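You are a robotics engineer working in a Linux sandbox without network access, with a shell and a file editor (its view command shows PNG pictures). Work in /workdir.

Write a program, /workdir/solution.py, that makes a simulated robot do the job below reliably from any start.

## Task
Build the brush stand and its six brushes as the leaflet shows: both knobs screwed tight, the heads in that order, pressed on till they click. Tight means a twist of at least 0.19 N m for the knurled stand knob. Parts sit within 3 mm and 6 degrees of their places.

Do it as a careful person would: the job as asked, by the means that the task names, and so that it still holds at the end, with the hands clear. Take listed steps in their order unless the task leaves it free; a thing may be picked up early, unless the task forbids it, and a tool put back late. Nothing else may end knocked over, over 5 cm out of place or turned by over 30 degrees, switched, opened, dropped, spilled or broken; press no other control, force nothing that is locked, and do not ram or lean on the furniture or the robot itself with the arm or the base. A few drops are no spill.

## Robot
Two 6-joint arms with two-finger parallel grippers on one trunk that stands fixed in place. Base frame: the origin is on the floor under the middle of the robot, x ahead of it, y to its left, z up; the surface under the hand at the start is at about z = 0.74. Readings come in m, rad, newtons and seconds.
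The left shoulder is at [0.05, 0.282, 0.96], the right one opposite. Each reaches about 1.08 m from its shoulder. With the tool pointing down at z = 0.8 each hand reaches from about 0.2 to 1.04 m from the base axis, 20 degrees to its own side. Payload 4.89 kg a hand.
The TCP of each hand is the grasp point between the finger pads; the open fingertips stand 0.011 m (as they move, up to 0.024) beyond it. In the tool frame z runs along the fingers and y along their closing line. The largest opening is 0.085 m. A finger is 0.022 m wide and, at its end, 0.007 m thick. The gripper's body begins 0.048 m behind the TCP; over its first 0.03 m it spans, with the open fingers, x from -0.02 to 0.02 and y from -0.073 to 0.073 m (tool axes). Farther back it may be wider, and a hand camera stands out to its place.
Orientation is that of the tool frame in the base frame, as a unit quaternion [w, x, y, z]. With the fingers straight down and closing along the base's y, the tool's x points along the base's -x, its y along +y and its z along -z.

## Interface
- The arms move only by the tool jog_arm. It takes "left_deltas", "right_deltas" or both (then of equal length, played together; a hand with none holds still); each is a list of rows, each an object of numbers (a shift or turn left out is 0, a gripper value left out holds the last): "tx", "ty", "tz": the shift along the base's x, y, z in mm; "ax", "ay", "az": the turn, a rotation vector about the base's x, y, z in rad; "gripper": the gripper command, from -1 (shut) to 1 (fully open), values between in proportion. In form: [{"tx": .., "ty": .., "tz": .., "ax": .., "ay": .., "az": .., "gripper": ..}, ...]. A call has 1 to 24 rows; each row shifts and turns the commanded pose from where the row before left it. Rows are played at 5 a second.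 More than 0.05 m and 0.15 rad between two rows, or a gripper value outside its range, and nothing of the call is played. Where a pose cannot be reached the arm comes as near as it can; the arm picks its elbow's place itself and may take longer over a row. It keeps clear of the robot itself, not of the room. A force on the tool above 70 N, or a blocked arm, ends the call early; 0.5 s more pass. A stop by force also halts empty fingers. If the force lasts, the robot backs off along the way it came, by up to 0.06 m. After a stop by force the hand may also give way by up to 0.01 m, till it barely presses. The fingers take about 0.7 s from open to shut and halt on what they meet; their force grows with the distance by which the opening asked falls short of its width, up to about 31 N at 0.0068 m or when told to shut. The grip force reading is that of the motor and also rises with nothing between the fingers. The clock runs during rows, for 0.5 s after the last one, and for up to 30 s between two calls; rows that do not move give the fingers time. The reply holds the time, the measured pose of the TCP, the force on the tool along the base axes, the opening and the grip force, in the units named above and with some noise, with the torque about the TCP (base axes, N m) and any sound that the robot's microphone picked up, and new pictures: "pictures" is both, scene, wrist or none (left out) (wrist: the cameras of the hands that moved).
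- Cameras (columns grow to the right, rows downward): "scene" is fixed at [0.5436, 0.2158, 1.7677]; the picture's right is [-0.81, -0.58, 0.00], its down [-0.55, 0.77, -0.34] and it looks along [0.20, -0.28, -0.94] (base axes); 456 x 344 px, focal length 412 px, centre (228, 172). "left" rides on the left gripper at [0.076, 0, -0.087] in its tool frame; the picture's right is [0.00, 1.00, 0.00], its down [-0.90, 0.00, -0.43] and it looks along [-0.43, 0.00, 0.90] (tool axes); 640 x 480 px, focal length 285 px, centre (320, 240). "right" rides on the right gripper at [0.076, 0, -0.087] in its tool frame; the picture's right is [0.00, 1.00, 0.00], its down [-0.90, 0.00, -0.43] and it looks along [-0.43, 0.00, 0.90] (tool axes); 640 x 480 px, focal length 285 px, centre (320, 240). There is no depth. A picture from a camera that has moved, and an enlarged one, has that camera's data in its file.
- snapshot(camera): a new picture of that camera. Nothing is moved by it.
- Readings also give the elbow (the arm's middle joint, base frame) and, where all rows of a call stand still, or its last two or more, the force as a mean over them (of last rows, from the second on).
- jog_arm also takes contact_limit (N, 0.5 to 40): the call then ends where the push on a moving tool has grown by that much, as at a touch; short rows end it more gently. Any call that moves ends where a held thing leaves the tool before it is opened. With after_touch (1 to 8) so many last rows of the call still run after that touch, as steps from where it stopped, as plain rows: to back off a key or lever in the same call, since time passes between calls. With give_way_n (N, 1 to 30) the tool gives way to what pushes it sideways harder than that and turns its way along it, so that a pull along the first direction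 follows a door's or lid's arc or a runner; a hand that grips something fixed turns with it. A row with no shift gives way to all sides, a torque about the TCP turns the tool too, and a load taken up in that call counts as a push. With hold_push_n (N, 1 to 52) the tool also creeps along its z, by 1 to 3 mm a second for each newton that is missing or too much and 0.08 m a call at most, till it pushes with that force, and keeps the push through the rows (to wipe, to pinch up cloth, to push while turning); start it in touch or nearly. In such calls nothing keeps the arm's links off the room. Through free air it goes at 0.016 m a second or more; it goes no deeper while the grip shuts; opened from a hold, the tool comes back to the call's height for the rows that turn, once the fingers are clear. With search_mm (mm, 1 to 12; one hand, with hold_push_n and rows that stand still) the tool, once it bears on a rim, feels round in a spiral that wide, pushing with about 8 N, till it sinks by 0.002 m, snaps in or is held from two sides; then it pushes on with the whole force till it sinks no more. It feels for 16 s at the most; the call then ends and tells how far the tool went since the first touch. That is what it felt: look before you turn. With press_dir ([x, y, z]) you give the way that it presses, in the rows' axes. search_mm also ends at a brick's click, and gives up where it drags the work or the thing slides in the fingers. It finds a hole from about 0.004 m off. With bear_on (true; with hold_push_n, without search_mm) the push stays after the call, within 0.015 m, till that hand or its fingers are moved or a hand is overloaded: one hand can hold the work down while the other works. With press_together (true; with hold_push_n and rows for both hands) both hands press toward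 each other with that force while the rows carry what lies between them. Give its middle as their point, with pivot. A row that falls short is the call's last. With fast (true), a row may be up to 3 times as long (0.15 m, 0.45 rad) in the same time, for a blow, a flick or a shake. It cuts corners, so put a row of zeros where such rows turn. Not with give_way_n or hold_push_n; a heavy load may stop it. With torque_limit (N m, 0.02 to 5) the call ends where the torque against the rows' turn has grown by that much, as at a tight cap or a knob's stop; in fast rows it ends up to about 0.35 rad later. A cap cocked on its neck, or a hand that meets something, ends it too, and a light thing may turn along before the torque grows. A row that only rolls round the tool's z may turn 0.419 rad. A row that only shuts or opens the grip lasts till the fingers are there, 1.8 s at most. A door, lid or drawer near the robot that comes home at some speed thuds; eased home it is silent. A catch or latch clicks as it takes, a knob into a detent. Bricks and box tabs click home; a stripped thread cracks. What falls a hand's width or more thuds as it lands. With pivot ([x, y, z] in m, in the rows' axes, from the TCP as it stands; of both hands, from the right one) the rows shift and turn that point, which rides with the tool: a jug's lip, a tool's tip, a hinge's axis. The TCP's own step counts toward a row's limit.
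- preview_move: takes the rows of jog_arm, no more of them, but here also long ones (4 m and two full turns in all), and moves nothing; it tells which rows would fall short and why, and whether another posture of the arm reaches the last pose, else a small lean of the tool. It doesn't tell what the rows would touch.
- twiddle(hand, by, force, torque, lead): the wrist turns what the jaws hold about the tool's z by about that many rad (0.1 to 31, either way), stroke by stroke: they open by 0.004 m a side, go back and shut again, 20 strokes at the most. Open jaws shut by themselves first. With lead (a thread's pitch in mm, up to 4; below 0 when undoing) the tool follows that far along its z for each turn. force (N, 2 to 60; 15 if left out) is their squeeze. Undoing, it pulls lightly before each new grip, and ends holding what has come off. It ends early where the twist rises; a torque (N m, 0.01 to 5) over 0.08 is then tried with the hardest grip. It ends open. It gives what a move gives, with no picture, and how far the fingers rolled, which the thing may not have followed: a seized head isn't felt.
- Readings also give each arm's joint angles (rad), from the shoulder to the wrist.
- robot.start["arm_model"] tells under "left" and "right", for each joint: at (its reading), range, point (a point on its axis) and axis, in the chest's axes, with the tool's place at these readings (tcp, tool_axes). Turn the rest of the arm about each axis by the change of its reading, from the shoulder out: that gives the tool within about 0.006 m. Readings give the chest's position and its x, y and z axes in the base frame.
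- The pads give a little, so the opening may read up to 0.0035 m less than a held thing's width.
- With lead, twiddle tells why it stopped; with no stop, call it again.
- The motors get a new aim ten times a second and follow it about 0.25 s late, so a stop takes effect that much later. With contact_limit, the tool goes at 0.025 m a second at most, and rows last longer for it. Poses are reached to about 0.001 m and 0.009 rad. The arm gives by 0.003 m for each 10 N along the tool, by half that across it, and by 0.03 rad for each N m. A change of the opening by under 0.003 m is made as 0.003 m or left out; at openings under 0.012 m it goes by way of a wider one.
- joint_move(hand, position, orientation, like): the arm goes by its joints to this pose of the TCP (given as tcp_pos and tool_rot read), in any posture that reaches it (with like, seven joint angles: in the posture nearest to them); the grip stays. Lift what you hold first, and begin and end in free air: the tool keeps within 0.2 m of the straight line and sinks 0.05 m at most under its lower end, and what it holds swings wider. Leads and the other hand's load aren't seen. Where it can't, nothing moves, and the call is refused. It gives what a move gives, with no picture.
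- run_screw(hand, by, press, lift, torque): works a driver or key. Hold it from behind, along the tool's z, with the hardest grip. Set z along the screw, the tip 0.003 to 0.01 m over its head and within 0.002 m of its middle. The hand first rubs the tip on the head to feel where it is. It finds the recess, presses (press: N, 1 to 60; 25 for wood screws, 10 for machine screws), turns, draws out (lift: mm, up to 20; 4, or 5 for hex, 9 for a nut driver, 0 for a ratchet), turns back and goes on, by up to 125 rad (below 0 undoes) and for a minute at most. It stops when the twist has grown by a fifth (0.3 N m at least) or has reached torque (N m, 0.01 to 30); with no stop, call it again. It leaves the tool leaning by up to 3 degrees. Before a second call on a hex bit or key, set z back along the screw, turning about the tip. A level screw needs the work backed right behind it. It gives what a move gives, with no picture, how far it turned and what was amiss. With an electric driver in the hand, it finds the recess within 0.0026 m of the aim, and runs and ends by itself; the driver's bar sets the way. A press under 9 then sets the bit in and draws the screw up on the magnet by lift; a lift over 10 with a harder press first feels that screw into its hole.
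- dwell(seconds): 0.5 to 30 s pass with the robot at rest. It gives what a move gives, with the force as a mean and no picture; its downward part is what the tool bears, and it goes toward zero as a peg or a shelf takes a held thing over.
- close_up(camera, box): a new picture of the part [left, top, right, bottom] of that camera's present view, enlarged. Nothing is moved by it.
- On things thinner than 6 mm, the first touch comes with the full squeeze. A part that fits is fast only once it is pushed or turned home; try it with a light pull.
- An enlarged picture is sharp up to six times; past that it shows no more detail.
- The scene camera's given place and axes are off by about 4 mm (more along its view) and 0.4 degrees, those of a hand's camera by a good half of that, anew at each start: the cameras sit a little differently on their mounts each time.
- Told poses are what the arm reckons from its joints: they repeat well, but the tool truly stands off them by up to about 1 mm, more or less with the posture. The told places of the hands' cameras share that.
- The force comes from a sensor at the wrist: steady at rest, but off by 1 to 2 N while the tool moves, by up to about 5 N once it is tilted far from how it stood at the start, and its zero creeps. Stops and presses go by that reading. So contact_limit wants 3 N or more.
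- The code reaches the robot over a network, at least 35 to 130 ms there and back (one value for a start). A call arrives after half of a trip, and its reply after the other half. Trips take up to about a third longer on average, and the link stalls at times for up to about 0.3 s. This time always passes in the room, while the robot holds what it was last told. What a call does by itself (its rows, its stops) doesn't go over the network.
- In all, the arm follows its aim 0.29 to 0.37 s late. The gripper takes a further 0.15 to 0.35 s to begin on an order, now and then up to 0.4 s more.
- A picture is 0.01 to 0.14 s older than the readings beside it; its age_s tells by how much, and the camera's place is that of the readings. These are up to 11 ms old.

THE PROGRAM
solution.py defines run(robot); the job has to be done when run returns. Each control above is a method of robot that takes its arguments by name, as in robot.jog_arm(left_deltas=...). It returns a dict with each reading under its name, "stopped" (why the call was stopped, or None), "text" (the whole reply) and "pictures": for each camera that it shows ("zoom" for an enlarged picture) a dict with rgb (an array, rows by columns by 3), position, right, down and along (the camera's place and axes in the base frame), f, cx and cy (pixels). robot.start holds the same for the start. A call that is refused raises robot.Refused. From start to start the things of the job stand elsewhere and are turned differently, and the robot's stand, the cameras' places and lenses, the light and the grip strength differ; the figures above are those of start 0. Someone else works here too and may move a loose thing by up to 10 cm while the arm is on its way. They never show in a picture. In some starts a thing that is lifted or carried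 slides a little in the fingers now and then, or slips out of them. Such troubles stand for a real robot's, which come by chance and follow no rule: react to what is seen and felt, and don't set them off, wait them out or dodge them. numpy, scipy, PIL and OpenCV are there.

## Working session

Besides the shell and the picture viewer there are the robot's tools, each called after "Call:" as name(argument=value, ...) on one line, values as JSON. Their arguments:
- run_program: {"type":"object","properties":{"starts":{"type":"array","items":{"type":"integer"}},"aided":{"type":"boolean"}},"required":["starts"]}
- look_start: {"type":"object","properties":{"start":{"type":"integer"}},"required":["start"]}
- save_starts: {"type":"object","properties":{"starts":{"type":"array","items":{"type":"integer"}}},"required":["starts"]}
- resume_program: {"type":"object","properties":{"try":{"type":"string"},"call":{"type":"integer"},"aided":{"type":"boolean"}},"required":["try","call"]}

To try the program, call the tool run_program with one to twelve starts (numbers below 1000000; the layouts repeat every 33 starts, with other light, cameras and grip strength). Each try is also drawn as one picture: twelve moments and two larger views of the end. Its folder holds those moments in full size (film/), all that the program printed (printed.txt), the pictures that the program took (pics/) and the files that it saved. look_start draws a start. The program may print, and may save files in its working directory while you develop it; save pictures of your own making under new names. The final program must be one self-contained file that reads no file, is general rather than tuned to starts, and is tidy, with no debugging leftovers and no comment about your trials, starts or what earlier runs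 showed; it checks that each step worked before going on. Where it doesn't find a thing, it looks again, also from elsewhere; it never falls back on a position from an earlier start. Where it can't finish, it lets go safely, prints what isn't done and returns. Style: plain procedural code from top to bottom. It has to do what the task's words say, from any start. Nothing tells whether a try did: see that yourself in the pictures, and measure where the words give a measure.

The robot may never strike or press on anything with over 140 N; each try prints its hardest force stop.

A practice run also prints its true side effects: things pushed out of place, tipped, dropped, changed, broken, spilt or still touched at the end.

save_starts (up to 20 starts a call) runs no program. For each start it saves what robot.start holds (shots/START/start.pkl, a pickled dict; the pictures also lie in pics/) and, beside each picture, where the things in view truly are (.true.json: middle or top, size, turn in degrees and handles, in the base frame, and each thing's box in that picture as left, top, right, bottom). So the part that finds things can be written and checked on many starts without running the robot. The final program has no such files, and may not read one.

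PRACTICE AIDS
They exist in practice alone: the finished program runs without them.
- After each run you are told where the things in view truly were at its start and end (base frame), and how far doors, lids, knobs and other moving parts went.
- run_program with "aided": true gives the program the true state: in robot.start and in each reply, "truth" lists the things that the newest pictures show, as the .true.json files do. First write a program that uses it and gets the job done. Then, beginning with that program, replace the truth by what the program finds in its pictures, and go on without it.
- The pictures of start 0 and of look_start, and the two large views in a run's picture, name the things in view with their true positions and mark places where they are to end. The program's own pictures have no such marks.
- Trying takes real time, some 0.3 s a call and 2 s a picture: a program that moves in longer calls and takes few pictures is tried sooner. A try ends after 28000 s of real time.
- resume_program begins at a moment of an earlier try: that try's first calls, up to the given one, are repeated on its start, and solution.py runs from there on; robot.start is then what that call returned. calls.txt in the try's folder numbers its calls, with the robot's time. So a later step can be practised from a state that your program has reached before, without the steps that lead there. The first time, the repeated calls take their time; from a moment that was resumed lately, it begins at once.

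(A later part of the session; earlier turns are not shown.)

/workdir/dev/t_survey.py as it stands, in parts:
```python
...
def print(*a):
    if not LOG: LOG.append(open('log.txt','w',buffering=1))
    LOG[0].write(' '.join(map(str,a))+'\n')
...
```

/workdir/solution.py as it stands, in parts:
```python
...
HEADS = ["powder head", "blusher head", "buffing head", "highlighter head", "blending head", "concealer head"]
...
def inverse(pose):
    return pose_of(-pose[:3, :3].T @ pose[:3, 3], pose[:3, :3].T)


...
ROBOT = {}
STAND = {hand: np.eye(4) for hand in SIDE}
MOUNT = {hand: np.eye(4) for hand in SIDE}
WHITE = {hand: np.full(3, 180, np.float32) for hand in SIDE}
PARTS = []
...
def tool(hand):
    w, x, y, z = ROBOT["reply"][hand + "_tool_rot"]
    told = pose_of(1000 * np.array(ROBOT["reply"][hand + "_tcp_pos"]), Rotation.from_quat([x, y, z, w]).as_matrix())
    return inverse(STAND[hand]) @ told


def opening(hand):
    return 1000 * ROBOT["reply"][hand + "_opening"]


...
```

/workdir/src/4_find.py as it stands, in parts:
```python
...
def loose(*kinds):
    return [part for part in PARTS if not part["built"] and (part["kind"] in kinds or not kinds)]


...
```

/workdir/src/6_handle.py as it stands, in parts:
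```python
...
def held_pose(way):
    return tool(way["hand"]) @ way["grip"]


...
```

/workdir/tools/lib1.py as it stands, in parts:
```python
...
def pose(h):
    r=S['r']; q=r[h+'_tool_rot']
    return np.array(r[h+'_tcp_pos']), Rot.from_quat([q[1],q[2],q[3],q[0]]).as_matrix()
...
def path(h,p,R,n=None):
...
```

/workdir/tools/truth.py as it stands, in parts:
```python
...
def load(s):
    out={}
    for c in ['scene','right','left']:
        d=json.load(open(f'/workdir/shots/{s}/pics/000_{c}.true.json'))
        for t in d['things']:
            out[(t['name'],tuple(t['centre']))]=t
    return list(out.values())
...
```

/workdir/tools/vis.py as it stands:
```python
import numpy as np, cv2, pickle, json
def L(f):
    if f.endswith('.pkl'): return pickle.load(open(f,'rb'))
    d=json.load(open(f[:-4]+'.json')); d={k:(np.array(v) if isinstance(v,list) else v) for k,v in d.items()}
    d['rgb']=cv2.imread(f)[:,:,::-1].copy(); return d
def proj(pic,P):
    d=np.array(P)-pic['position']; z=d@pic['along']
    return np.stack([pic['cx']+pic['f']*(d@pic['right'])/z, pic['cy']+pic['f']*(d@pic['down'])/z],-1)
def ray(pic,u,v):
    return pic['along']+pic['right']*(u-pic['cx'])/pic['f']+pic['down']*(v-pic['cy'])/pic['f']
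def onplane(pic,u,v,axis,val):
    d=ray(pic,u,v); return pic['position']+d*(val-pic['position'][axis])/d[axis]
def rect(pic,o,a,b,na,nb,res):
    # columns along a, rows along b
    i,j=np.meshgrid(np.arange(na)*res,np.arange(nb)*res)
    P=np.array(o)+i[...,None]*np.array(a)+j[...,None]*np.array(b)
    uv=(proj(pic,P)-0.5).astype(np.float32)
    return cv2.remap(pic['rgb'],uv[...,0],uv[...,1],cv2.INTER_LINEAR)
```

```bash
cd /workdir && cat src/6_handle.py src/7_build.py; cat dev/t_survey.py; cat tools/off.py tools/last.sh
```

```text
# ---------------------------------------------------------------- Taking and setting down

def measure(hand, part):
    """Has the hand measure a loose part; one that is no longer there is looked for."""
    if part.get("measured") != hand and not inspect(hand, part):
        forget(part)
        search(part["kind"], place_of(part))
        raise Setback(f"the {part['kind']} was not where it had been")


def prepare(part, plan):
    """The way to take a part that plan(hands) finds, once the hand that takes it has measured it; None if none."""
    way = plan(SIDE)
    first = way["hand"] if way else nearer_hand(place_of(part))
    for hand in (first, other(first)):
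        if hand == first or plan([hand]):
            measure(hand, part)
            way = plan([hand])
            if way:
                return way
    return None


def held_pose(way):
    return tool(way["hand"]) @ way["grip"]


def check_hold(way):
    if not -6 < opening(way["hand"]) - way["held"] < 4:
        raise Setback(f"the {way['hand']} hand does not hold the {way['part']['kind']}")


def take(part, way):
    """Closes the fingers on a part and lifts it."""
    hand, kind = way["hand"], part["kind"]
    make_room(hand)
    travel(hand, shifted(part["pose"] @ inverse(way["grip"]), 45 * Z), way["width"])
    pose, score = refine(kind, part["pose"], [picture_of(hand, part)], [1.5, 1.5, 0.3, 0.01, 0.01, 0.03])
    part["measured"], drift = None, np.linalg.norm(pose[:3, 3] - part["pose"][:3, 3])
    if score < 0.55 * part["score"] or drift > 4:
        raise Setback(f"the {kind} has moved")
    if drift > 1.2 and kind in HEADS + ["knob"]:
        part["pose"] = pose
    goal = part["pose"] @ inverse(way["grip"])
    follow(hand, [shifted(goal, 45 * Z)])
    if feel(hand, goal[:3, 3] - tool(hand)[:3, 3]):
        if tool(hand)[2, 3] > goal[2, 3] + 2.5:
            raise Setback(f"the fingers met something on their way to the {kind}")
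        slide(hand, Z)
    set_jaws(hand, 0)
    landing = moved(inverse(tool(hand)), goal[:3, 3]) * (1, 0, 1)
    way.update(part=part, grip=shifted(way["grip"], landing))
    check_hold(way)
    forget(part)
    HELD[hand] = way
    follow(hand, [shifted(tool(hand), 45 * Z)])
    check_hold(way)


def carry(way, pose):
    """Brings the held part to a pose in free air."""
    hand, kind = way["hand"], way["part"]["kind"]
    middles, radii = beads(kind)
    skin = SHAPES[kind]["corners"][::8] if kind != "rail" else np.linspace(box_body(18, 0, 0) - 170 * Y, box_body(18, 0, 0) + 170 * Y, 30)
    load = moved(way["grip"], np.vstack([np.reshape(skin, (-1, 3)), middles * (kind != "rail")]))
    travel(hand, pose @ inverse(way["grip"]), load=load)
    check_hold(way)


def look_at_grip(way):
    """Measures how the part sits in the fingers, where it may have slid down or swung."""
    hand, kind, before = way["hand"], way["part"]["kind"], held_pose(way)
    picture, closing = picture_of(hand, {"kind": kind, "pose": before}), tool(hand)[:3, 1]
    ahead = unit(np.cross(closing, Z))
    axes = np.column_stack([ahead, closing, np.cross(ahead, closing)])
    pose, score = refine(kind, before, [picture], [0.5, 0.3, 0.5, 0.004, 0.02, 0.004], axes, span=5)
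    slid, better = refine(kind, before, [picture], [1.5, 0.3, 6, 0.004, 0.08, 0.004], axes, span=14)
    if better > score + 0.08 or np.linalg.norm(middle(kind, pose) - middle(kind, before)) > 2.5:
        pose, score = slid, better
    if score < 0.25:
        raise Setback(f"the {kind} does not sit well in the fingers")
    way["grip"] = inverse(tool(hand)) @ pose


def let_go(way, built):
    """Opens the fingers, draws them back and notes where the part is left."""
    hand, part = way["hand"], way["part"]
    part.update(pose=levelled(part["kind"], held_pose(way)), built=built, measured=None)
    del HELD[hand]
    PARTS.append(part)
    set_jaws(hand, way["held"] + 10)
    back = -tool(hand)[:3, 2] if built else Z
    follow(hand, [shifted(tool(hand), 40 * back)])


def set_down(way):
    """Puts the held part on a free place of the mat."""
    hand, part = way["hand"], way["part"]
    for places in rests(part):
        pose = setting_down(part, way, places)
        if pose is not None:
            carry(way, shifted(pose, 18 * Z))
            feel(hand, -19 * Z, 4, 2)
            return let_go(way, False)
    raise Setback(f"there is no place to put the {part['kind']} down")


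def push(part, hand, pose, shift):
    """Pushes a part along the ground with the shut fingers."""
    make_room(hand)
    travel(hand, shifted(pose, 45 * Z), 0)
    part["measured"] = None
    if not feel(hand, pose[:3, 3] - tool(hand)[:3, 3]):
        feel(hand, shift + 6 * unit(shift), 7)
        part["pose"] = shifted(part["pose"], (tool(hand)[:3, 3] - pose[:3, 3] - 6 * unit(shift)) * (1, 1, 0))
        slide(hand, -4 * unit(shift))
    follow(hand, [shifted(tool(hand), 45 * Z)])


def shift(part):
    """Moves a part to a free place if a hand can take it, and tells whether it did."""
    way = prepare(part, lambda hands: plan_shifting(part, hands))
    if way:
        take(part, way)
        set_down(way)
    return bool(way)


def get_at(part):
    """Does one thing toward having a part where a hand can take it as it should: shifts it, or a neighbour that is
    in the way, or else pushes one of them."""
    near = sorted((known for known in loose("knob", *HEADS) if known is not part and apart(known, part) < 80),
                  key=lambda known: apart(known, part))
    if shift(part):
        return
    if can_be_taken(part, [known for known in others(part) if not any(known is one for one in near)]):
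        if any(shift(neighbour) for neighbour in near):
            return
    for candidate in [part] + near:
        plan = plan_pushing(candidate)
        if plan:
            return push(candidate, *plan)
    if not any(shift(neighbour) for neighbour in near):
        raise Setback(f"the {part['kind']} cannot be got at")


def recover():
    """Brings both hands back to free air, empty: a part still held is put down, one that fell is looked for."""
    for hand in SIDE:
        way = HELD.get(hand)
        if way and opening(hand) > 6:
            feel(hand, max(FITS[way["part"]["kind"]][0] + 10 - held_pose(way)[2, 3], 5) * Z, 15)
            set_down(way)
        elif way:
            del HELD[hand]
            search(way["part"]["kind"], held_pose(way)[:3, 3])
        elif tool(hand)[2, 3] < 110:
            set_jaws(hand, opening(hand) + 6)
            feel(hand, 45 * Z, 10)


def persist(attempts, step, *arguments):
    """Repeats a step until it tells that it is done."""
    trouble = None
    for _ in range(attempts):
        try:
            if trouble:
                recover()
            trouble = None
            if step(*arguments):
                return
        except Setback as setback:
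            trouble = setback
            print(f"Setback: {setback}")
    raise trouble or Setback("the attempts ran out")


# ---------------------------------------------------------------- Building

def aim(way, pose):
    """Brings the held part to a pose as exactly as the arm can. A swing of the wrist lets it land anew."""
    hand = way["hand"]
    follow(hand, [pose @ inverse(way["grip"])])
    for _ in range(6):
        if way["part"]["kind"] != "rail" or abs(held_pose(way)[:3, 1] @ pose[:3, 0]) < 0.002:
            break
        goal = pose @ inverse(way["grip"])
        follow(hand, [pose_of(goal[:3, 3], turn(Z, 2.5) @ goal[:3, :3]), goal])
    miss = (pose[:3, 3] - held_pose(way)[:3, 3]) * (1, 1, 0)
    if np.linalg.norm(miss) > 0.5:
        slide(hand, miss)


def hops(pitch):
    """Level offsets in widening rings."""
    rings = [(0, 1), (1, 6), (1.9, 10), (2.8, 14)]
    return [radius * pitch * turn(Z, 360 * k / count + 90) @ X for radius, count in rings for k in range(count)]


def lower_in(way, target):
    """Lowers the held part into or onto what takes it; where it meets a rim, lifts it a little and tries beside."""
    hand, kind = way["hand"], way["part"]["kind"]
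    entry, caught = FITS[kind]
    placed = placing(kind, way, target, obstacles(PARTS))
    if not placed:
        raise Setback(f"the {kind} cannot be brought to its place as it is held")
    pose = placed[0]
    carry(way, shifted(pose, (entry + 18 - pose[2, 3]) * Z))
    look_at_grip(way)
    level = entry + 5
    for hop in hops(1.1 if kind == "rail" else 1.5):
        trial = shifted(pose, hop + (level - pose[2, 3]) * Z)
        if kind == "handle" and level < 30:
            # It is through the rail by now, so its foot is swung about the rail's hole.
            trial = trial @ motion([0, 0, 0, *np.cross(hop, Z) @ pose[:3, :3] / (RAIL_TOP - 4 - level)])
        aim(way, trial)
        feel(hand, (pose[2, 3] - 3 - level) * Z, 5, 3 if kind == "handle" else 2)
        press(hand, 6 if kind in ("rail", "knob") else 10)
        check_hold(way)
        if held_pose(way)[2, 3] < caught:
            return
        level = held_pose(way)[2, 3] + 4
        slide(hand, 7 * Z)
        if kind != "handle" or level > 30:
            look_at_grip(way)
    raise Setback(f"the {kind} did not go in")


def screw_tight(way):
    hand = way["hand"]
    for _ in range(6):
        text = call("twiddle", hand=hand, by=31, torque=TIGHT, lead=THREAD_PITCH)["text"]
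        if "rose to the torque" in text:
            return True
        if "hold nothing" in text:
            break
    return False


def click_on(way):
    """Presses the held head down until it clicks, taking a new grip if the fingers slide on it."""
    hand, clicks = way["hand"], way["clicks"]
    for _ in range(3):
        start = tool(hand)
        if ROBOT["clicks"] == clicks:
            feel(hand, (HEAD_SEAT - 8 - held_pose(way)[2, 3]) * Z, 24, 1)
        if ROBOT["clicks"] > clicks:
            return True
        set_jaws(hand, way["held"] + 8)
        follow(hand, [start])
        set_jaws(hand, 0)
    return False


def in_place(part, target):
    off = part["pose"][:3, 3] - target[:3, 3]
    return np.hypot(*off[:2]) < 2.8 and abs(off[2]) < 2 and part["pose"][:3, 2] @ target[:3, 2] > np.cos(np.radians(5))


def sighted(hand, kind, target):
    """The target, moved to where the hand's camera finds the studs or the spigot that take the part."""
    under = "handle" if kind in HEADS else "post"
    holders = [part for part in PARTS if part["built"] and part["kind"] == under
               and (kind == "rail" or abs(part["pose"][1, 3] - target[1, 3]) < 10)]
    if kind == "knob":
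        holders = [{"kind": "stud", "pose": target, "built": True, "score": 1}]
    if kind in ("post", "handle") or not all([inspect(hand, holder) for holder in holders]):
        return target
    tops = np.array([moved(holder["pose"], SHAPES[holder["kind"]]["size"] * Z) for holder in holders])
    swing = np.degrees(np.arctan2(tops[-1, 0] - tops[0, 0], tops[0, 1] - tops[-1, 1])) if kind == "rail" else 0
    return pose_of((*tops.mean(axis=0)[:2], target[2, 3]), turn(Z, swing))


def fit(kind, target):
    """One attempt at fitting a part of that kind; tells whether it is in its place."""
    if not loose(kind):
        search(kind, target[:3, 3])
    part = min(loose(kind), key=lambda part: np.linalg.norm((place_of(part) - target[:3, 3]) * (3, 1, 0) + 300 * X))
    way = prepare(part, lambda hands: plan_fitting(part, target, hands))
    if not way:
        get_at(part)
        return False
    hand, way["clicks"] = way["hand"], ROBOT["clicks"]
    seat = sighted(hand, kind, target)
    take(part, way)
    lower_in(way, seat)
    fast = screw_tight(way) if kind == "knob" else click_on(way) if kind in HEADS else True
    let_go(way, True)
    part["pose"] = shifted(part["pose"], seat[:3, 3] - part["pose"][:3, 3])
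    if not (inspect(hand, part) and in_place(part, target) and fast):
        part.update(built=False, measured=None)
        raise Setback(f"the {kind} does not sit as it should")
    return True


def steps():
    """The leaflet's steps as (kind, place). The handles go in from the end that is farthest from their rack."""
    jobs = [("post", y, HOLE_FLOOR) for y in POST_HOLES] + [("rail", 0, RAIL_SEAT)] + [("knob", y, RAIL_TOP) for y in POST_HOLES[::-1]]
    jobs += [("handle", y, HOLE_FLOOR) for y in HANDLE_HOLES[::-1]] + [(kind, y, HEAD_SEAT) for kind, y in zip(HEADS, HANDLE_HOLES)]
    return [(kind, pose_of((0, y, z))) for kind, y, z in jobs]


def clear_ahead(part):
    """Moves a part that the growing stand would put out of the hands' reach, or that lies in the stand's way."""
    stand = [{"kind": kind, "pose": pose} for kind, pose in steps() if part["kind"] in HEADS or kind in ("post", "rail")]
    if not any(known is part for known in PARTS) or can_be_taken(part, stand):
        return True
    measure(nearer_hand(place_of(part)), part)
    return can_be_taken(part, stand) or shift(part) or True


def get_to_know():
    first = find_base()
    for hand in (first, other(first)):
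        make_room(hand)
        if not (calibrate(hand) or calibrate(hand)):
            raise Setback(f"the {hand} camera cannot make out the base")
        survey(hand, HEADS + ["knob"], lambda: False)


def run(robot):
    ROBOT.update(controls=robot, reply=robot.start)
    left_to_do = steps()
    try:
        get_to_know()
        while left_to_do:
            kind, target = left_to_do[0]
            if kind in ("post", "handle") and not any(part["built"] and part["kind"] == kind for part in PARTS):
                for part in loose("knob", *HEADS):
                    persist(4, clear_ahead, part)
            persist(10, fit, kind, target)
            left_to_do.pop(0)
    except Setback as setback:
        print(f"Stopped: {setback}. Not done: " + ", ".join(kind for kind, _ in left_to_do))
    for hand in SIDE:
        park(hand)
import pickle
LOG=[]
def print(*a):
    if not LOG: LOG.append(open('log.txt','w',buffering=1))
    LOG[0].write(' '.join(map(str,a))+'\n')
np.set_printoptions(precision=2,suppress=True,linewidth=170)
SAVED=[]
_ph=photograph
def photograph(*a):
    p=_ph(*a); SAVED.append({**{k:p[k] for k in ('hand','f','opening','centre','told')},'raw':p['raw'].astype(np.uint8),'tool':STAND[p['hand']]@tool(p['hand']),'tag':TAG[0]}); return p
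TAG=['base']
def run(robot):
    ROBOT.update(controls=robot,reply=robot.start)
    try:
        first=find_base(); print(first,STAND['left'][:3,3],ROBOT['reply']['time_s'])
        for hand in (first,other(first)):
            park(other(hand)); TAG[0]='cal'; ok=calibrate(hand); print(hand,ok,STAND[hand][:3,3],STAND[hand][1,0]*1000,MOUNT[hand][:3,3],WHITE[hand],ROBOT['reply']['time_s'])
            s=SIDE[hand]
            for x,y,hd,tl in SURVEY_VIEWS:
                look_from(hand,(x,s*y,MAT),s*hd,tl,350); TAG[0]='wide'; p=photograph(hand); TAG[0]='zoom'
                n,lab,st,ce=cv2.connectedComponentsWithStats((colour_map(p,'gold')>0.5).astype(np.uint8)); done=[]
                for k in range(1,n):
                    if st[k,4]<40: continue
                    d=p['camera'][:3,:3]@[*(ce[k]-p['centre'])/p['f'],1]; P=p['camera'][:3,3]+d*(-14-p['camera'][2,3])/d[2]
                    if -260<P[0]<235 and abs(P[1])<520 and s*P[1]>-60 and all(np.linalg.norm(P-q)>15 for q in done) and len(done)<9:
                        done.append(P); photograph(hand,P,110)
                print('view',len(done),ROBOT['reply']['time_s'])
    finally:
        pickle.dump((SAVED,STAND,MOUNT,WHITE),open('pics.pk','wb'))
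import sys,glob,pickle; sys.path.insert(0,'/workdir/tools')
import numpy as np, cv2
from vis import L
from truth import load
for f in sorted(glob.glob('/workdir/src/[0-9]_*.py')): exec(compile(open(f).read(),f,'exec'))
np.set_printoptions(precision=2,suppress=True,linewidth=170)
def mk(raw,white,origin,opening=85):
    rgb=raw['rgb'].astype(np.float32)/np.float32(white)
    told=pose_of(np.array(raw['position'])*1000,Rotation.from_matrix(np.column_stack([raw['right'],raw['down'],raw['along']])).as_matrix())
    return dict(rgb=rgb,hsv=cv2.cvtColor(cv2.GaussianBlur(rgb,(0,0),0.8),cv2.COLOR_RGB2HSV),maps={},told=told,camera=shifted(told,-np.array(origin)),f=raw['f'],centre=np.array([raw['cx'],raw['cy']]),opening=opening)
def draw(pic,items,scale=1):
    im=np.clip(pic['rgb'][:,:,::-1]*190,0,255).astype(np.uint8); im=cv2.resize(im,None,fx=scale,fy=scale)
    for kind,pose in items:
        pl=inverse(pic['camera'])@pose
        for c,p,n in outline(pic,kind,pl):
            for u in project(pic,moved(pl,p))*scale: cv2.circle(im,(int(u[0]*16-8),int(u[1]*16-8)),16,(0,255,0) if c in('gold','rose','copper','walnut','marble') else (0,0,255),-1,cv2.LINE_AA,4)
    return im
def mont(ims,cols,sc,out='/workdir/v/m.png'):
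    ims=[cv2.resize(i,(int(640*sc),int(480*sc)),interpolation=cv2.INTER_AREA) for i in ims]
    while len(ims)%cols: ims.append(np.zeros_like(ims[0]))
    cv2.imwrite(out,np.vstack([np.hstack(ims[i:i+cols]) for i in range(0,len(ims),cols)]))
def y0of(s): return [t for t in load(s) if 'rail' in t['name']][0]['centre'][1]*1000
def whiteof(raws,origin):
    P=np.array([[x,y,0] for x in (-28,-20,-14,14,22) for y in np.linspace(-140,140,60)]); w=[]
    for r in raws:
        p=mk(r,1,origin); q=moved(inverse(p['camera']),P); q=q[in_view(p,q)]
        if len(q): w.append(sample(p['rgb'],project(p,q)))
    return np.percentile(np.vstack(w),70,axis=0)
def loadpics(run):
    P=pickle.load(open(f'/workdir/runs/{run}/pics.pk','rb'))
    for p in P: p['raw']=p['raw'].astype(np.float32)
    return P
def bgr(p): return p['raw'][:,:,::-1].astype(np.uint8)
def loadrun(run):
    P,S,M,W=pickle.load(open(f'/workdir/runs/{run}/pics.pk','rb'))
    STAND.update(S); MOUNT.update(M); WHITE.update(W)
    return P
def dev(p):
    q=dict(p); q['raw']=p['raw'].astype(np.float32); return develop(q)
def topmap(parts,sc=0.8):
    im=np.full((int(520*sc),int(1080*sc),3),200,np.uint8); f=lambda x,y:(int((540-y)*sc),int((260-x)*sc))
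    for b in FIXTURES:
        if b[4]: cv2.circle(im,f(*b[:2]),int(b[4]*sc),(60,110,160),-1)
        else: cv2.rectangle(im,f(b[0]-b[2],b[1]-b[3]),f(b[0]+b[2],b[1]+b[3]),(170,160,150) if b[5]==MAT else (255,255,255) if b[5]==0 else (110,160,200),-1)
    col={'pow':(40,60,100),'blu':(160,120,230),'buf':(0,0,0),'hig':(235,235,235),'ble':(160,40,110),'con':(140,140,0),'kno':(0,180,230),'han':(170,170,240),'pos':(80,100,190),'rai':(40,60,90)}
    for p in parts:
        m,r=beads(p['kind'])
        for z,q,rr in zip(m[:,2],moved(p['pose'],m),r): cv2.circle(im,f(*q[:2]),int(rr*sc),(0,200,255) if p['kind'] in HEADS and z<27 else col[p['kind'][:3]],-1)
    return im
def setup(run,parts):
    PARTS[:]=[{'kind':k,'pose':pose_of(p),'built':False,'score':1} for k,p in RACKED]
    for p in parts:
        if any(q['kind']==p['kind'] and np.linalg.norm(q['pose'][:3,3]-p['pose'][:3,3])<25 for q in PARTS): continue
        PARTS.append({**p,'pose':levelled(p['kind'],p['pose']),'built':False,'score':1})
    y0=y0of(int(run.split('start')[1]))
    for h in SIDE: STAND[h]=pose_of((816,y0,778))
#!/bin/bash
R=$(ls -d /workdir/runs/* | tail -1); date; echo $R; cut -c1-${1:-400} $R/log.txt | sed 's/: the force on the tool changed by as much.*//'
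```

```bash
cd /workdir && cat tools/truth.py; python3 - <<'E'
import sys; sys.path.insert(0,'tools')
from truth import load
T=load(26)
for t in T[:16:4]: print({k:v for k,v in t.items() if k!='box'})
print([t['name'] for t in T])
E
ls runs | tail -3; head -5 runs/024_start26/calls.txt | cut -c1-200; wc -l runs/024_start26/calls.txt; ls runs/024_start26 runs/024_start26/pics | head -20; df -h /workdir | tail -1; du -sh runs
```

```text
import json,sys,glob
def load(s):
    out={}
    for c in ['scene','right','left']:
        d=json.load(open(f'/workdir/shots/{s}/pics/000_{c}.true.json'))
        for t in d['things']:
            out[(t['name'],tuple(t['centre']))]=t
    return list(out.values())
if __name__=='__main__':
  for s in map(int,sys.argv[1:]):
    print('start',s)
    T=load(s)
    hs=[t for t in T if t['name']=='brush handle']
    print('  handles',len(hs),[t['centre'][:2] for t in hs][:2], hs[0]['yaw'],hs[0]['foot_top_z'])
    for t in sorted(T,key=lambda t:t['name']):
        if t['name']=='brush handle': continue
        print('  ',t['name'][:14].ljust(14),t['centre'],t['size'],t['yaw'],t['tilt'],t['foot_top_z'],{k:v for k,v in t.items() if k not in('name','centre','size','yaw','tilt','foot_top_z','box')} or '')
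{'name': 'brush rail', 'centre': [0.921, 0.0, 0.772], 'size': [0.34, 0.036, 0.008], 'yaw': -90.0, 'tilt': 0, 'foot_top_z': [0.768, 0.776]}
{'name': 'brush handle', 'centre': [0.766, 0.25, 0.81], 'size': [0.014, 0.014, 0.105], 'yaw': -90.0, 'tilt': 0, 'foot_top_z': [0.758, 0.863]}
{'name': 'brush handle', 'centre': [0.886, 0.25, 0.81], 'size': [0.014, 0.014, 0.105], 'yaw': -90.0, 'tilt': 0, 'foot_top_z': [0.758, 0.863]}
{'name': 'blusher brush head', 'centre': [1.011, 0.391, 0.752], 'size': [0.03, 0.03, 0.063], 'yaw': -154.0, 'tilt': 81, 'foot_top_z': [0.729, 0.776]}
['brush rail', 'square stand post', 'square stand post', 'brush handle', 'brush handle', 'brush handle', 'brush handle', 'brush handle', 'brush handle', 'knurled stand knob', 'knurled stand knob', 'powder brush head', 'blusher brush head', 'buffing brush head', 'highlighter brush head', 'blending brush head']
024_start29
024_start32
024_start5
1 2.5 s jog_arm
2 4.9 s jog_arm
3 5.0 s snapshot
4 8.7 s jog_arm
5 8.8 s close_up
89 runs/024_start26/calls.txt
runs/024_start26:
calls.txt
film
film.png
log.txt
pics
pics.pk
printed.txt
solution.py

runs/024_start26/pics:
000_left.json
000_left.png
000_right.json
000_right.png
000_scene.json
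000_scene.png
003_left.json
003_left.png
006_zoom.json
/dev/vda        252G  3.4G   78G   5% /
1.8G	runs
```

```bash
cd /workdir && cat > dev/hooks.py <<'E'


# ======== DEV HOOKS
import pickle, time, traceback, base64
np.set_printoptions(precision=1, suppress=True, linewidth=190)
DEV = {"n": 0, "log": None, "ev": None, "depth": 0, "truth": [], "cpu": 0}
_print = print
def log(*a):
    if not DEV["log"]: DEV["log"] = open('log.txt', 'w', buffering=1)
    t = ROBOT.get("reply", {}).get("time_s", 0)
    DEV["log"].write(f"{DEV['n']:4d} {t:6.0f} " + ' ' * DEV["depth"] + ' '.join(map(str, a)) + '\n')
def print(*a):
    log('PRINT', *a)
    if 'Stopped' in str(a[0]): _print(*a)
def event(*a):
    if not DEV["ev"]: DEV["ev"] = open('events.pk', 'wb')
    pickle.dump(a, DEV["ev"]); DEV["ev"].flush()
_call = call
def call(control, **k):
    DEV["n"] += 1
    r = _call(control, **k)
    if r.get("truth"): DEV["truth"] = r["truth"]
    t = r.get("text", "")
    for line in t.split('\n'):
        if 'heard' in line or 'sound' in line: log('HEARD', line[:150])
    if r.get("stopped") and 'contact_limit' not in k or control == 'twiddle': log('STOP', control, str(r.get("stopped"))[:150], '|', t.split('\n')[0][:200] if control == 'twiddle' else '')
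    elif r.get("stopped") and 'changed by as much' not in str(r["stopped"]): log('STOP', str(r["stopped"])[:150])
    return r
_photograph = photograph
def photograph(hand, *a):
    p = _photograph(hand, *a); p["n"] = DEV["n"]
    event("pic", DEV["n"], {k: p[k] for k in ('hand', 'f', 'opening', 'centre', 'told')}, tool(hand))
    return p
def desc(kind, pose):
    a = pose[:3, 2]
    if kind == 'rail': return f"{pose[:3,3]} yaw{1000*pose[0,1]*np.sign(pose[1,1]):.1f} z{1000*a[:2]}"
    return f"{pose[:3,3]} h{np.degrees(np.arctan2(a[1], a[0])):.0f} l{np.degrees(np.arccos(np.clip(a[2],-1,1))):.1f}"
_refine = refine
def refine(kind, pose, pictures, spread, *a, **k):
    out = _refine(kind, pose, pictures, spread, *a, **k)
    import sys
    who = sys._getframe(1).f_code.co_name
    if who != 'recognise':
        event("refine", who, kind, pose, out[0], out[1], [p["n"] for p in pictures], spread, a, k)
        if who != 'inspect': log('refine', who, kind, f"{out[1]:.2f}", desc(kind, out[0]), 'moved', out[0][:3, 3] - pose[:3, 3])
    return out
def traced(name, before=None, after=None):
    f = globals()[name]
    def g(*a, **k):
        if before:
            s = before(*a, **k)
            if s is not None: log(name, s)
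        DEV["depth"] += 1; t0 = time.process_time()
        try: r = f(*a, **k)
        finally: DEV["depth"] -= 1
        if after:
            s = after(r, *a, **k)
            if s is not None: log(name, '->', s, f"cpu{time.process_time()-t0:.1f}" if time.process_time() - t0 > 3 else '')
        return r
    globals()[name] = g
def dway(w):
    if not w: return None
    g = inverse(w["grip"]); return f"{w['hand']} cost{w['cost']:.1f} tcp{g[:3,3]} tilt{np.degrees(np.arccos(-g[2,2])):.0f} held{w['held']:.1f} w{w['width']:.0f}"
def dparts(): 
    for p in loose("knob", *HEADS): log('  part', p['kind'], f"{p['score']:.2f}", desc(p['kind'], p['pose']))
def snap(kind, target):
    event("state", DEV["n"], pickle.dumps((PARTS, STAND, MOUNT, WHITE, HELD, ROBOT["clicks"])), kind, target[1, 3])
    return f"{kind} y{target[1,3]:.0f} ======"
def cal_after(r, h):
    event("cal", STAND, MOUNT, WHITE); return f"{h} {r} {STAND[h][:3,3]} {1000*STAND[h][1,0]:.1f} {MOUNT[h][:3,3]} {WHITE[h]}"
def tl(h):
    p = tool(h); return f"tool{p[:3,3]} z{100*p[:3,2]} y{100*p[:3,1]}"
traced('calibrate', None, cal_after)
traced('get_to_know', None, lambda r: dparts())
traced('fit', snap, lambda r, *a: r)
traced('inspect', None, lambda r, h, p: f"{h} {p['kind']} {r} {p['score']:.2f} {desc(p['kind'], p['pose'])}")
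traced('plan_fitting', None, lambda r, p, t, hs: f"{list(hs)} {dway(r)}" if len(hs) == 1 or not r else None)
traced('plan_shifting', None, lambda r, p, hs: f"{p['kind']} {list(hs)} {dway(r)}")
traced('plan_pushing', None, lambda r, p: f"{p['kind']} {r and (r[0], r[1][:3,3], r[2])}")
traced('search', lambda k, s: f"{k} {s}", lambda r, *a: dparts())
traced('take', None, lambda r, p, w: f"{p['kind']} open{opening(w['hand']):.1f} {tl(w['hand'])}")
traced('sighted', None, lambda r, h, k, t: desc(k, r) if r is not t else None)
traced('press', None, lambda r, h, f: f"{desc(HELD[h]['part']['kind'], held_pose(HELD[h]))} F{np.array(ROBOT['reply'][h+'_wrist_force'])} open{opening(h):.1f}" if h in HELD else None)
traced('click_on', None, lambda r, w: f"{r} {desc(w['part']['kind'], held_pose(w))} open{opening(w['hand']):.1f}")
traced('screw_tight', None, lambda r, w: f"{r} {tl(w['hand'])}")
traced('set_down', lambda w: w['part']['kind'], lambda r, w: desc(w['part']['kind'], w['part']['pose']))
traced('push', lambda p, h, pose, s: f"{p['kind']} {h} {s}")
traced('recover', lambda: '')
traced('get_at', lambda p: p['kind'])
_run = run
RESUME = None
#RESUME
def run(robot):
    global get_to_know, steps
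    try:
        if RESUME:
            n, blob, kind, y = pickle.loads(base64.b64decode(RESUME))
            ROBOT.update(controls=robot); DEV["n"] = n; call("dwell", seconds=0.5); robot.start = ROBOT["reply"]
            P, S, M, W, H, c = pickle.loads(blob); PARTS[:] = P; STAND.update(S); MOUNT.update(M); WHITE.update(W); HELD.update(H); ROBOT["clicks"] = c
            event("cal", STAND, MOUNT, WHITE)
            _steps, first = steps, [True]
            def steps():
                s = _steps()
                if first[0]:
                    first[0] = False
                    return s[[i for i, (k, t) in enumerate(s) if k == kind and abs(t[1, 3] - y) < 1][0]:]
                return s
            get_to_know = lambda: None
        _run(robot)
        log('END')
    except Exception:
        log(traceback.format_exc()); raise
E
cat > tools/build.sh <<'E'
#!/bin/bash
# build.sh [dev|final]   |  build.sh resume RUN CALL
cd /workdir
case "${1:-dev}" in
 final) cat src/[0-9]_*.py > solution.py;;
 dev) cat src/[0-9]_*.py dev/hooks.py $2 > solution.py;;
 resume) cat src/[0-9]_*.py dev/hooks.py $4 > solution.py; python3 - "$2" "$3" <<'P'
import sys,pickle,base64
f=open(f'/workdir/runs/{sys.argv[1]}/events.pk','rb')
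while True:
    e=pickle.load(f)
    if e[0]=='state' and e[1]==int(sys.argv[2]): break
s=open('/workdir/solution.py').read().replace('#RESUME','RESUME = %r'%base64.b64encode(pickle.dumps(e[1:])))
open('/workdir/solution.py','w').write(s); print('resume at',e[1],e[3],e[4])
P
;;
esac
python3 -m pyflakes solution.py 2>/dev/null | head; python3 -c "import ast;ast.parse(open('/workdir/solution.py').read())"
E
chmod +x tools/build.sh; tools/build.sh dev
```

```text
(no output)
```

Call:
run_program(starts=[26])

```text
start 26: the program ran to its end; ended at 781 s after 573 calls; force stops 0; side effects: none; picture: runs/025_start26/film.png
truly, at the start (base frame, m): brush rail middle [0.921, 0.0, 0.772], turned -90.0 degrees; square stand post middle [0.886, -0.252, 0.794], turned -90.0 degrees; square stand post middle [0.886, -0.308, 0.794], turned -90.0 degrees; brush handle middle [0.766, 0.31, 0.81], turned -90.0 degrees; brush handle middle [0.766, 0.25, 0.81], turned -90.0 degrees; brush handle middle [0.826, 0.31, 0.81], turned -90.0 degrees; brush handle middle [0.826, 0.25, 0.81], turned -90.0 degrees; brush handle middle [0.886, 0.31, 0.81], turned -90.0 degrees; brush handle middle [0.886, 0.25, 0.81], turned -90.0 degrees; knurled stand knob middle [0.69, -0.27, 0.767], turned 119.0 degrees; knurled stand knob middle [0.936, -0.244, 0.767], turned 119.0 degrees; powder brush head middle [0.672, 0.282, 0.773], turned 114.0 degrees; blusher brush head middle [1.011, 0.391, 0.752], turned -154.0 degrees; buffing brush head middle [0.933, -0.359, 0.768], turned -35.0 degrees; highlighter brush head middle [0.822, -0.217, 0.769], turned -104.0 degrees; blending brush head middle [0.651, -0.021, 0.766], turned 48.0 degrees
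truly, at the end (base frame, m): brush rail middle [0.835, -0.004, 0.829], turned -86.0 degrees; square stand post middle [0.82, 0.153, 0.806], turned -90.0 degrees; square stand post middle [0.833, -0.157, 0.806], turned -92.0 degrees; brush handle middle [0.766, 0.31, 0.81], turned -90.0 degrees; brush handle middle [0.766, 0.25, 0.81], turned -90.0 degrees; brush handle middle [0.826, 0.31, 0.81], turned -90.0 degrees; brush handle middle [0.826, 0.25, 0.81], turned -90.0 degrees; brush handle middle [0.886, 0.31, 0.81], turned -90.0 degrees; brush handle middle [0.886, 0.25, 0.81], turned -90.0 degrees; knurled stand knob middle [0.856, -0.16, 0.842], turned 113.0 degrees; knurled stand knob middle [0.11, 0.126, 0.055], turned -172.0 degrees; powder brush head middle [0.672, 0.279, 0.772], turned 124.0 degrees; blusher brush head middle [1.011, 0.391, 0.752], turned -154.0 degrees; buffing brush head middle [0.933, -0.36, 0.768], turned -35.0 degrees; highlighter brush head middle [0.822, -0.217, 0.769], turned -104.0 degrees; blending brush head middle [0.651, -0.021, 0.766], turned 48.0 degrees
solution.py:1463: RuntimeWarning: invalid value encountered in arccos
  g = inverse(w["grip"]); return f"{w['hand']} cost{w['cost']:.1f} tcp{g[:3,3]} tilt{np.degrees(np.arccos(-g[2,2])):.0f} held{w['held']:.1f} w{w['width']:.0f}"
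Stopped: there is no place to put the knob down. Not done: knob, knob, handle, handle, handle, handle, handle, handle, powder head, blusher head, buffing head, highlighter head, blending head, concealer head
```

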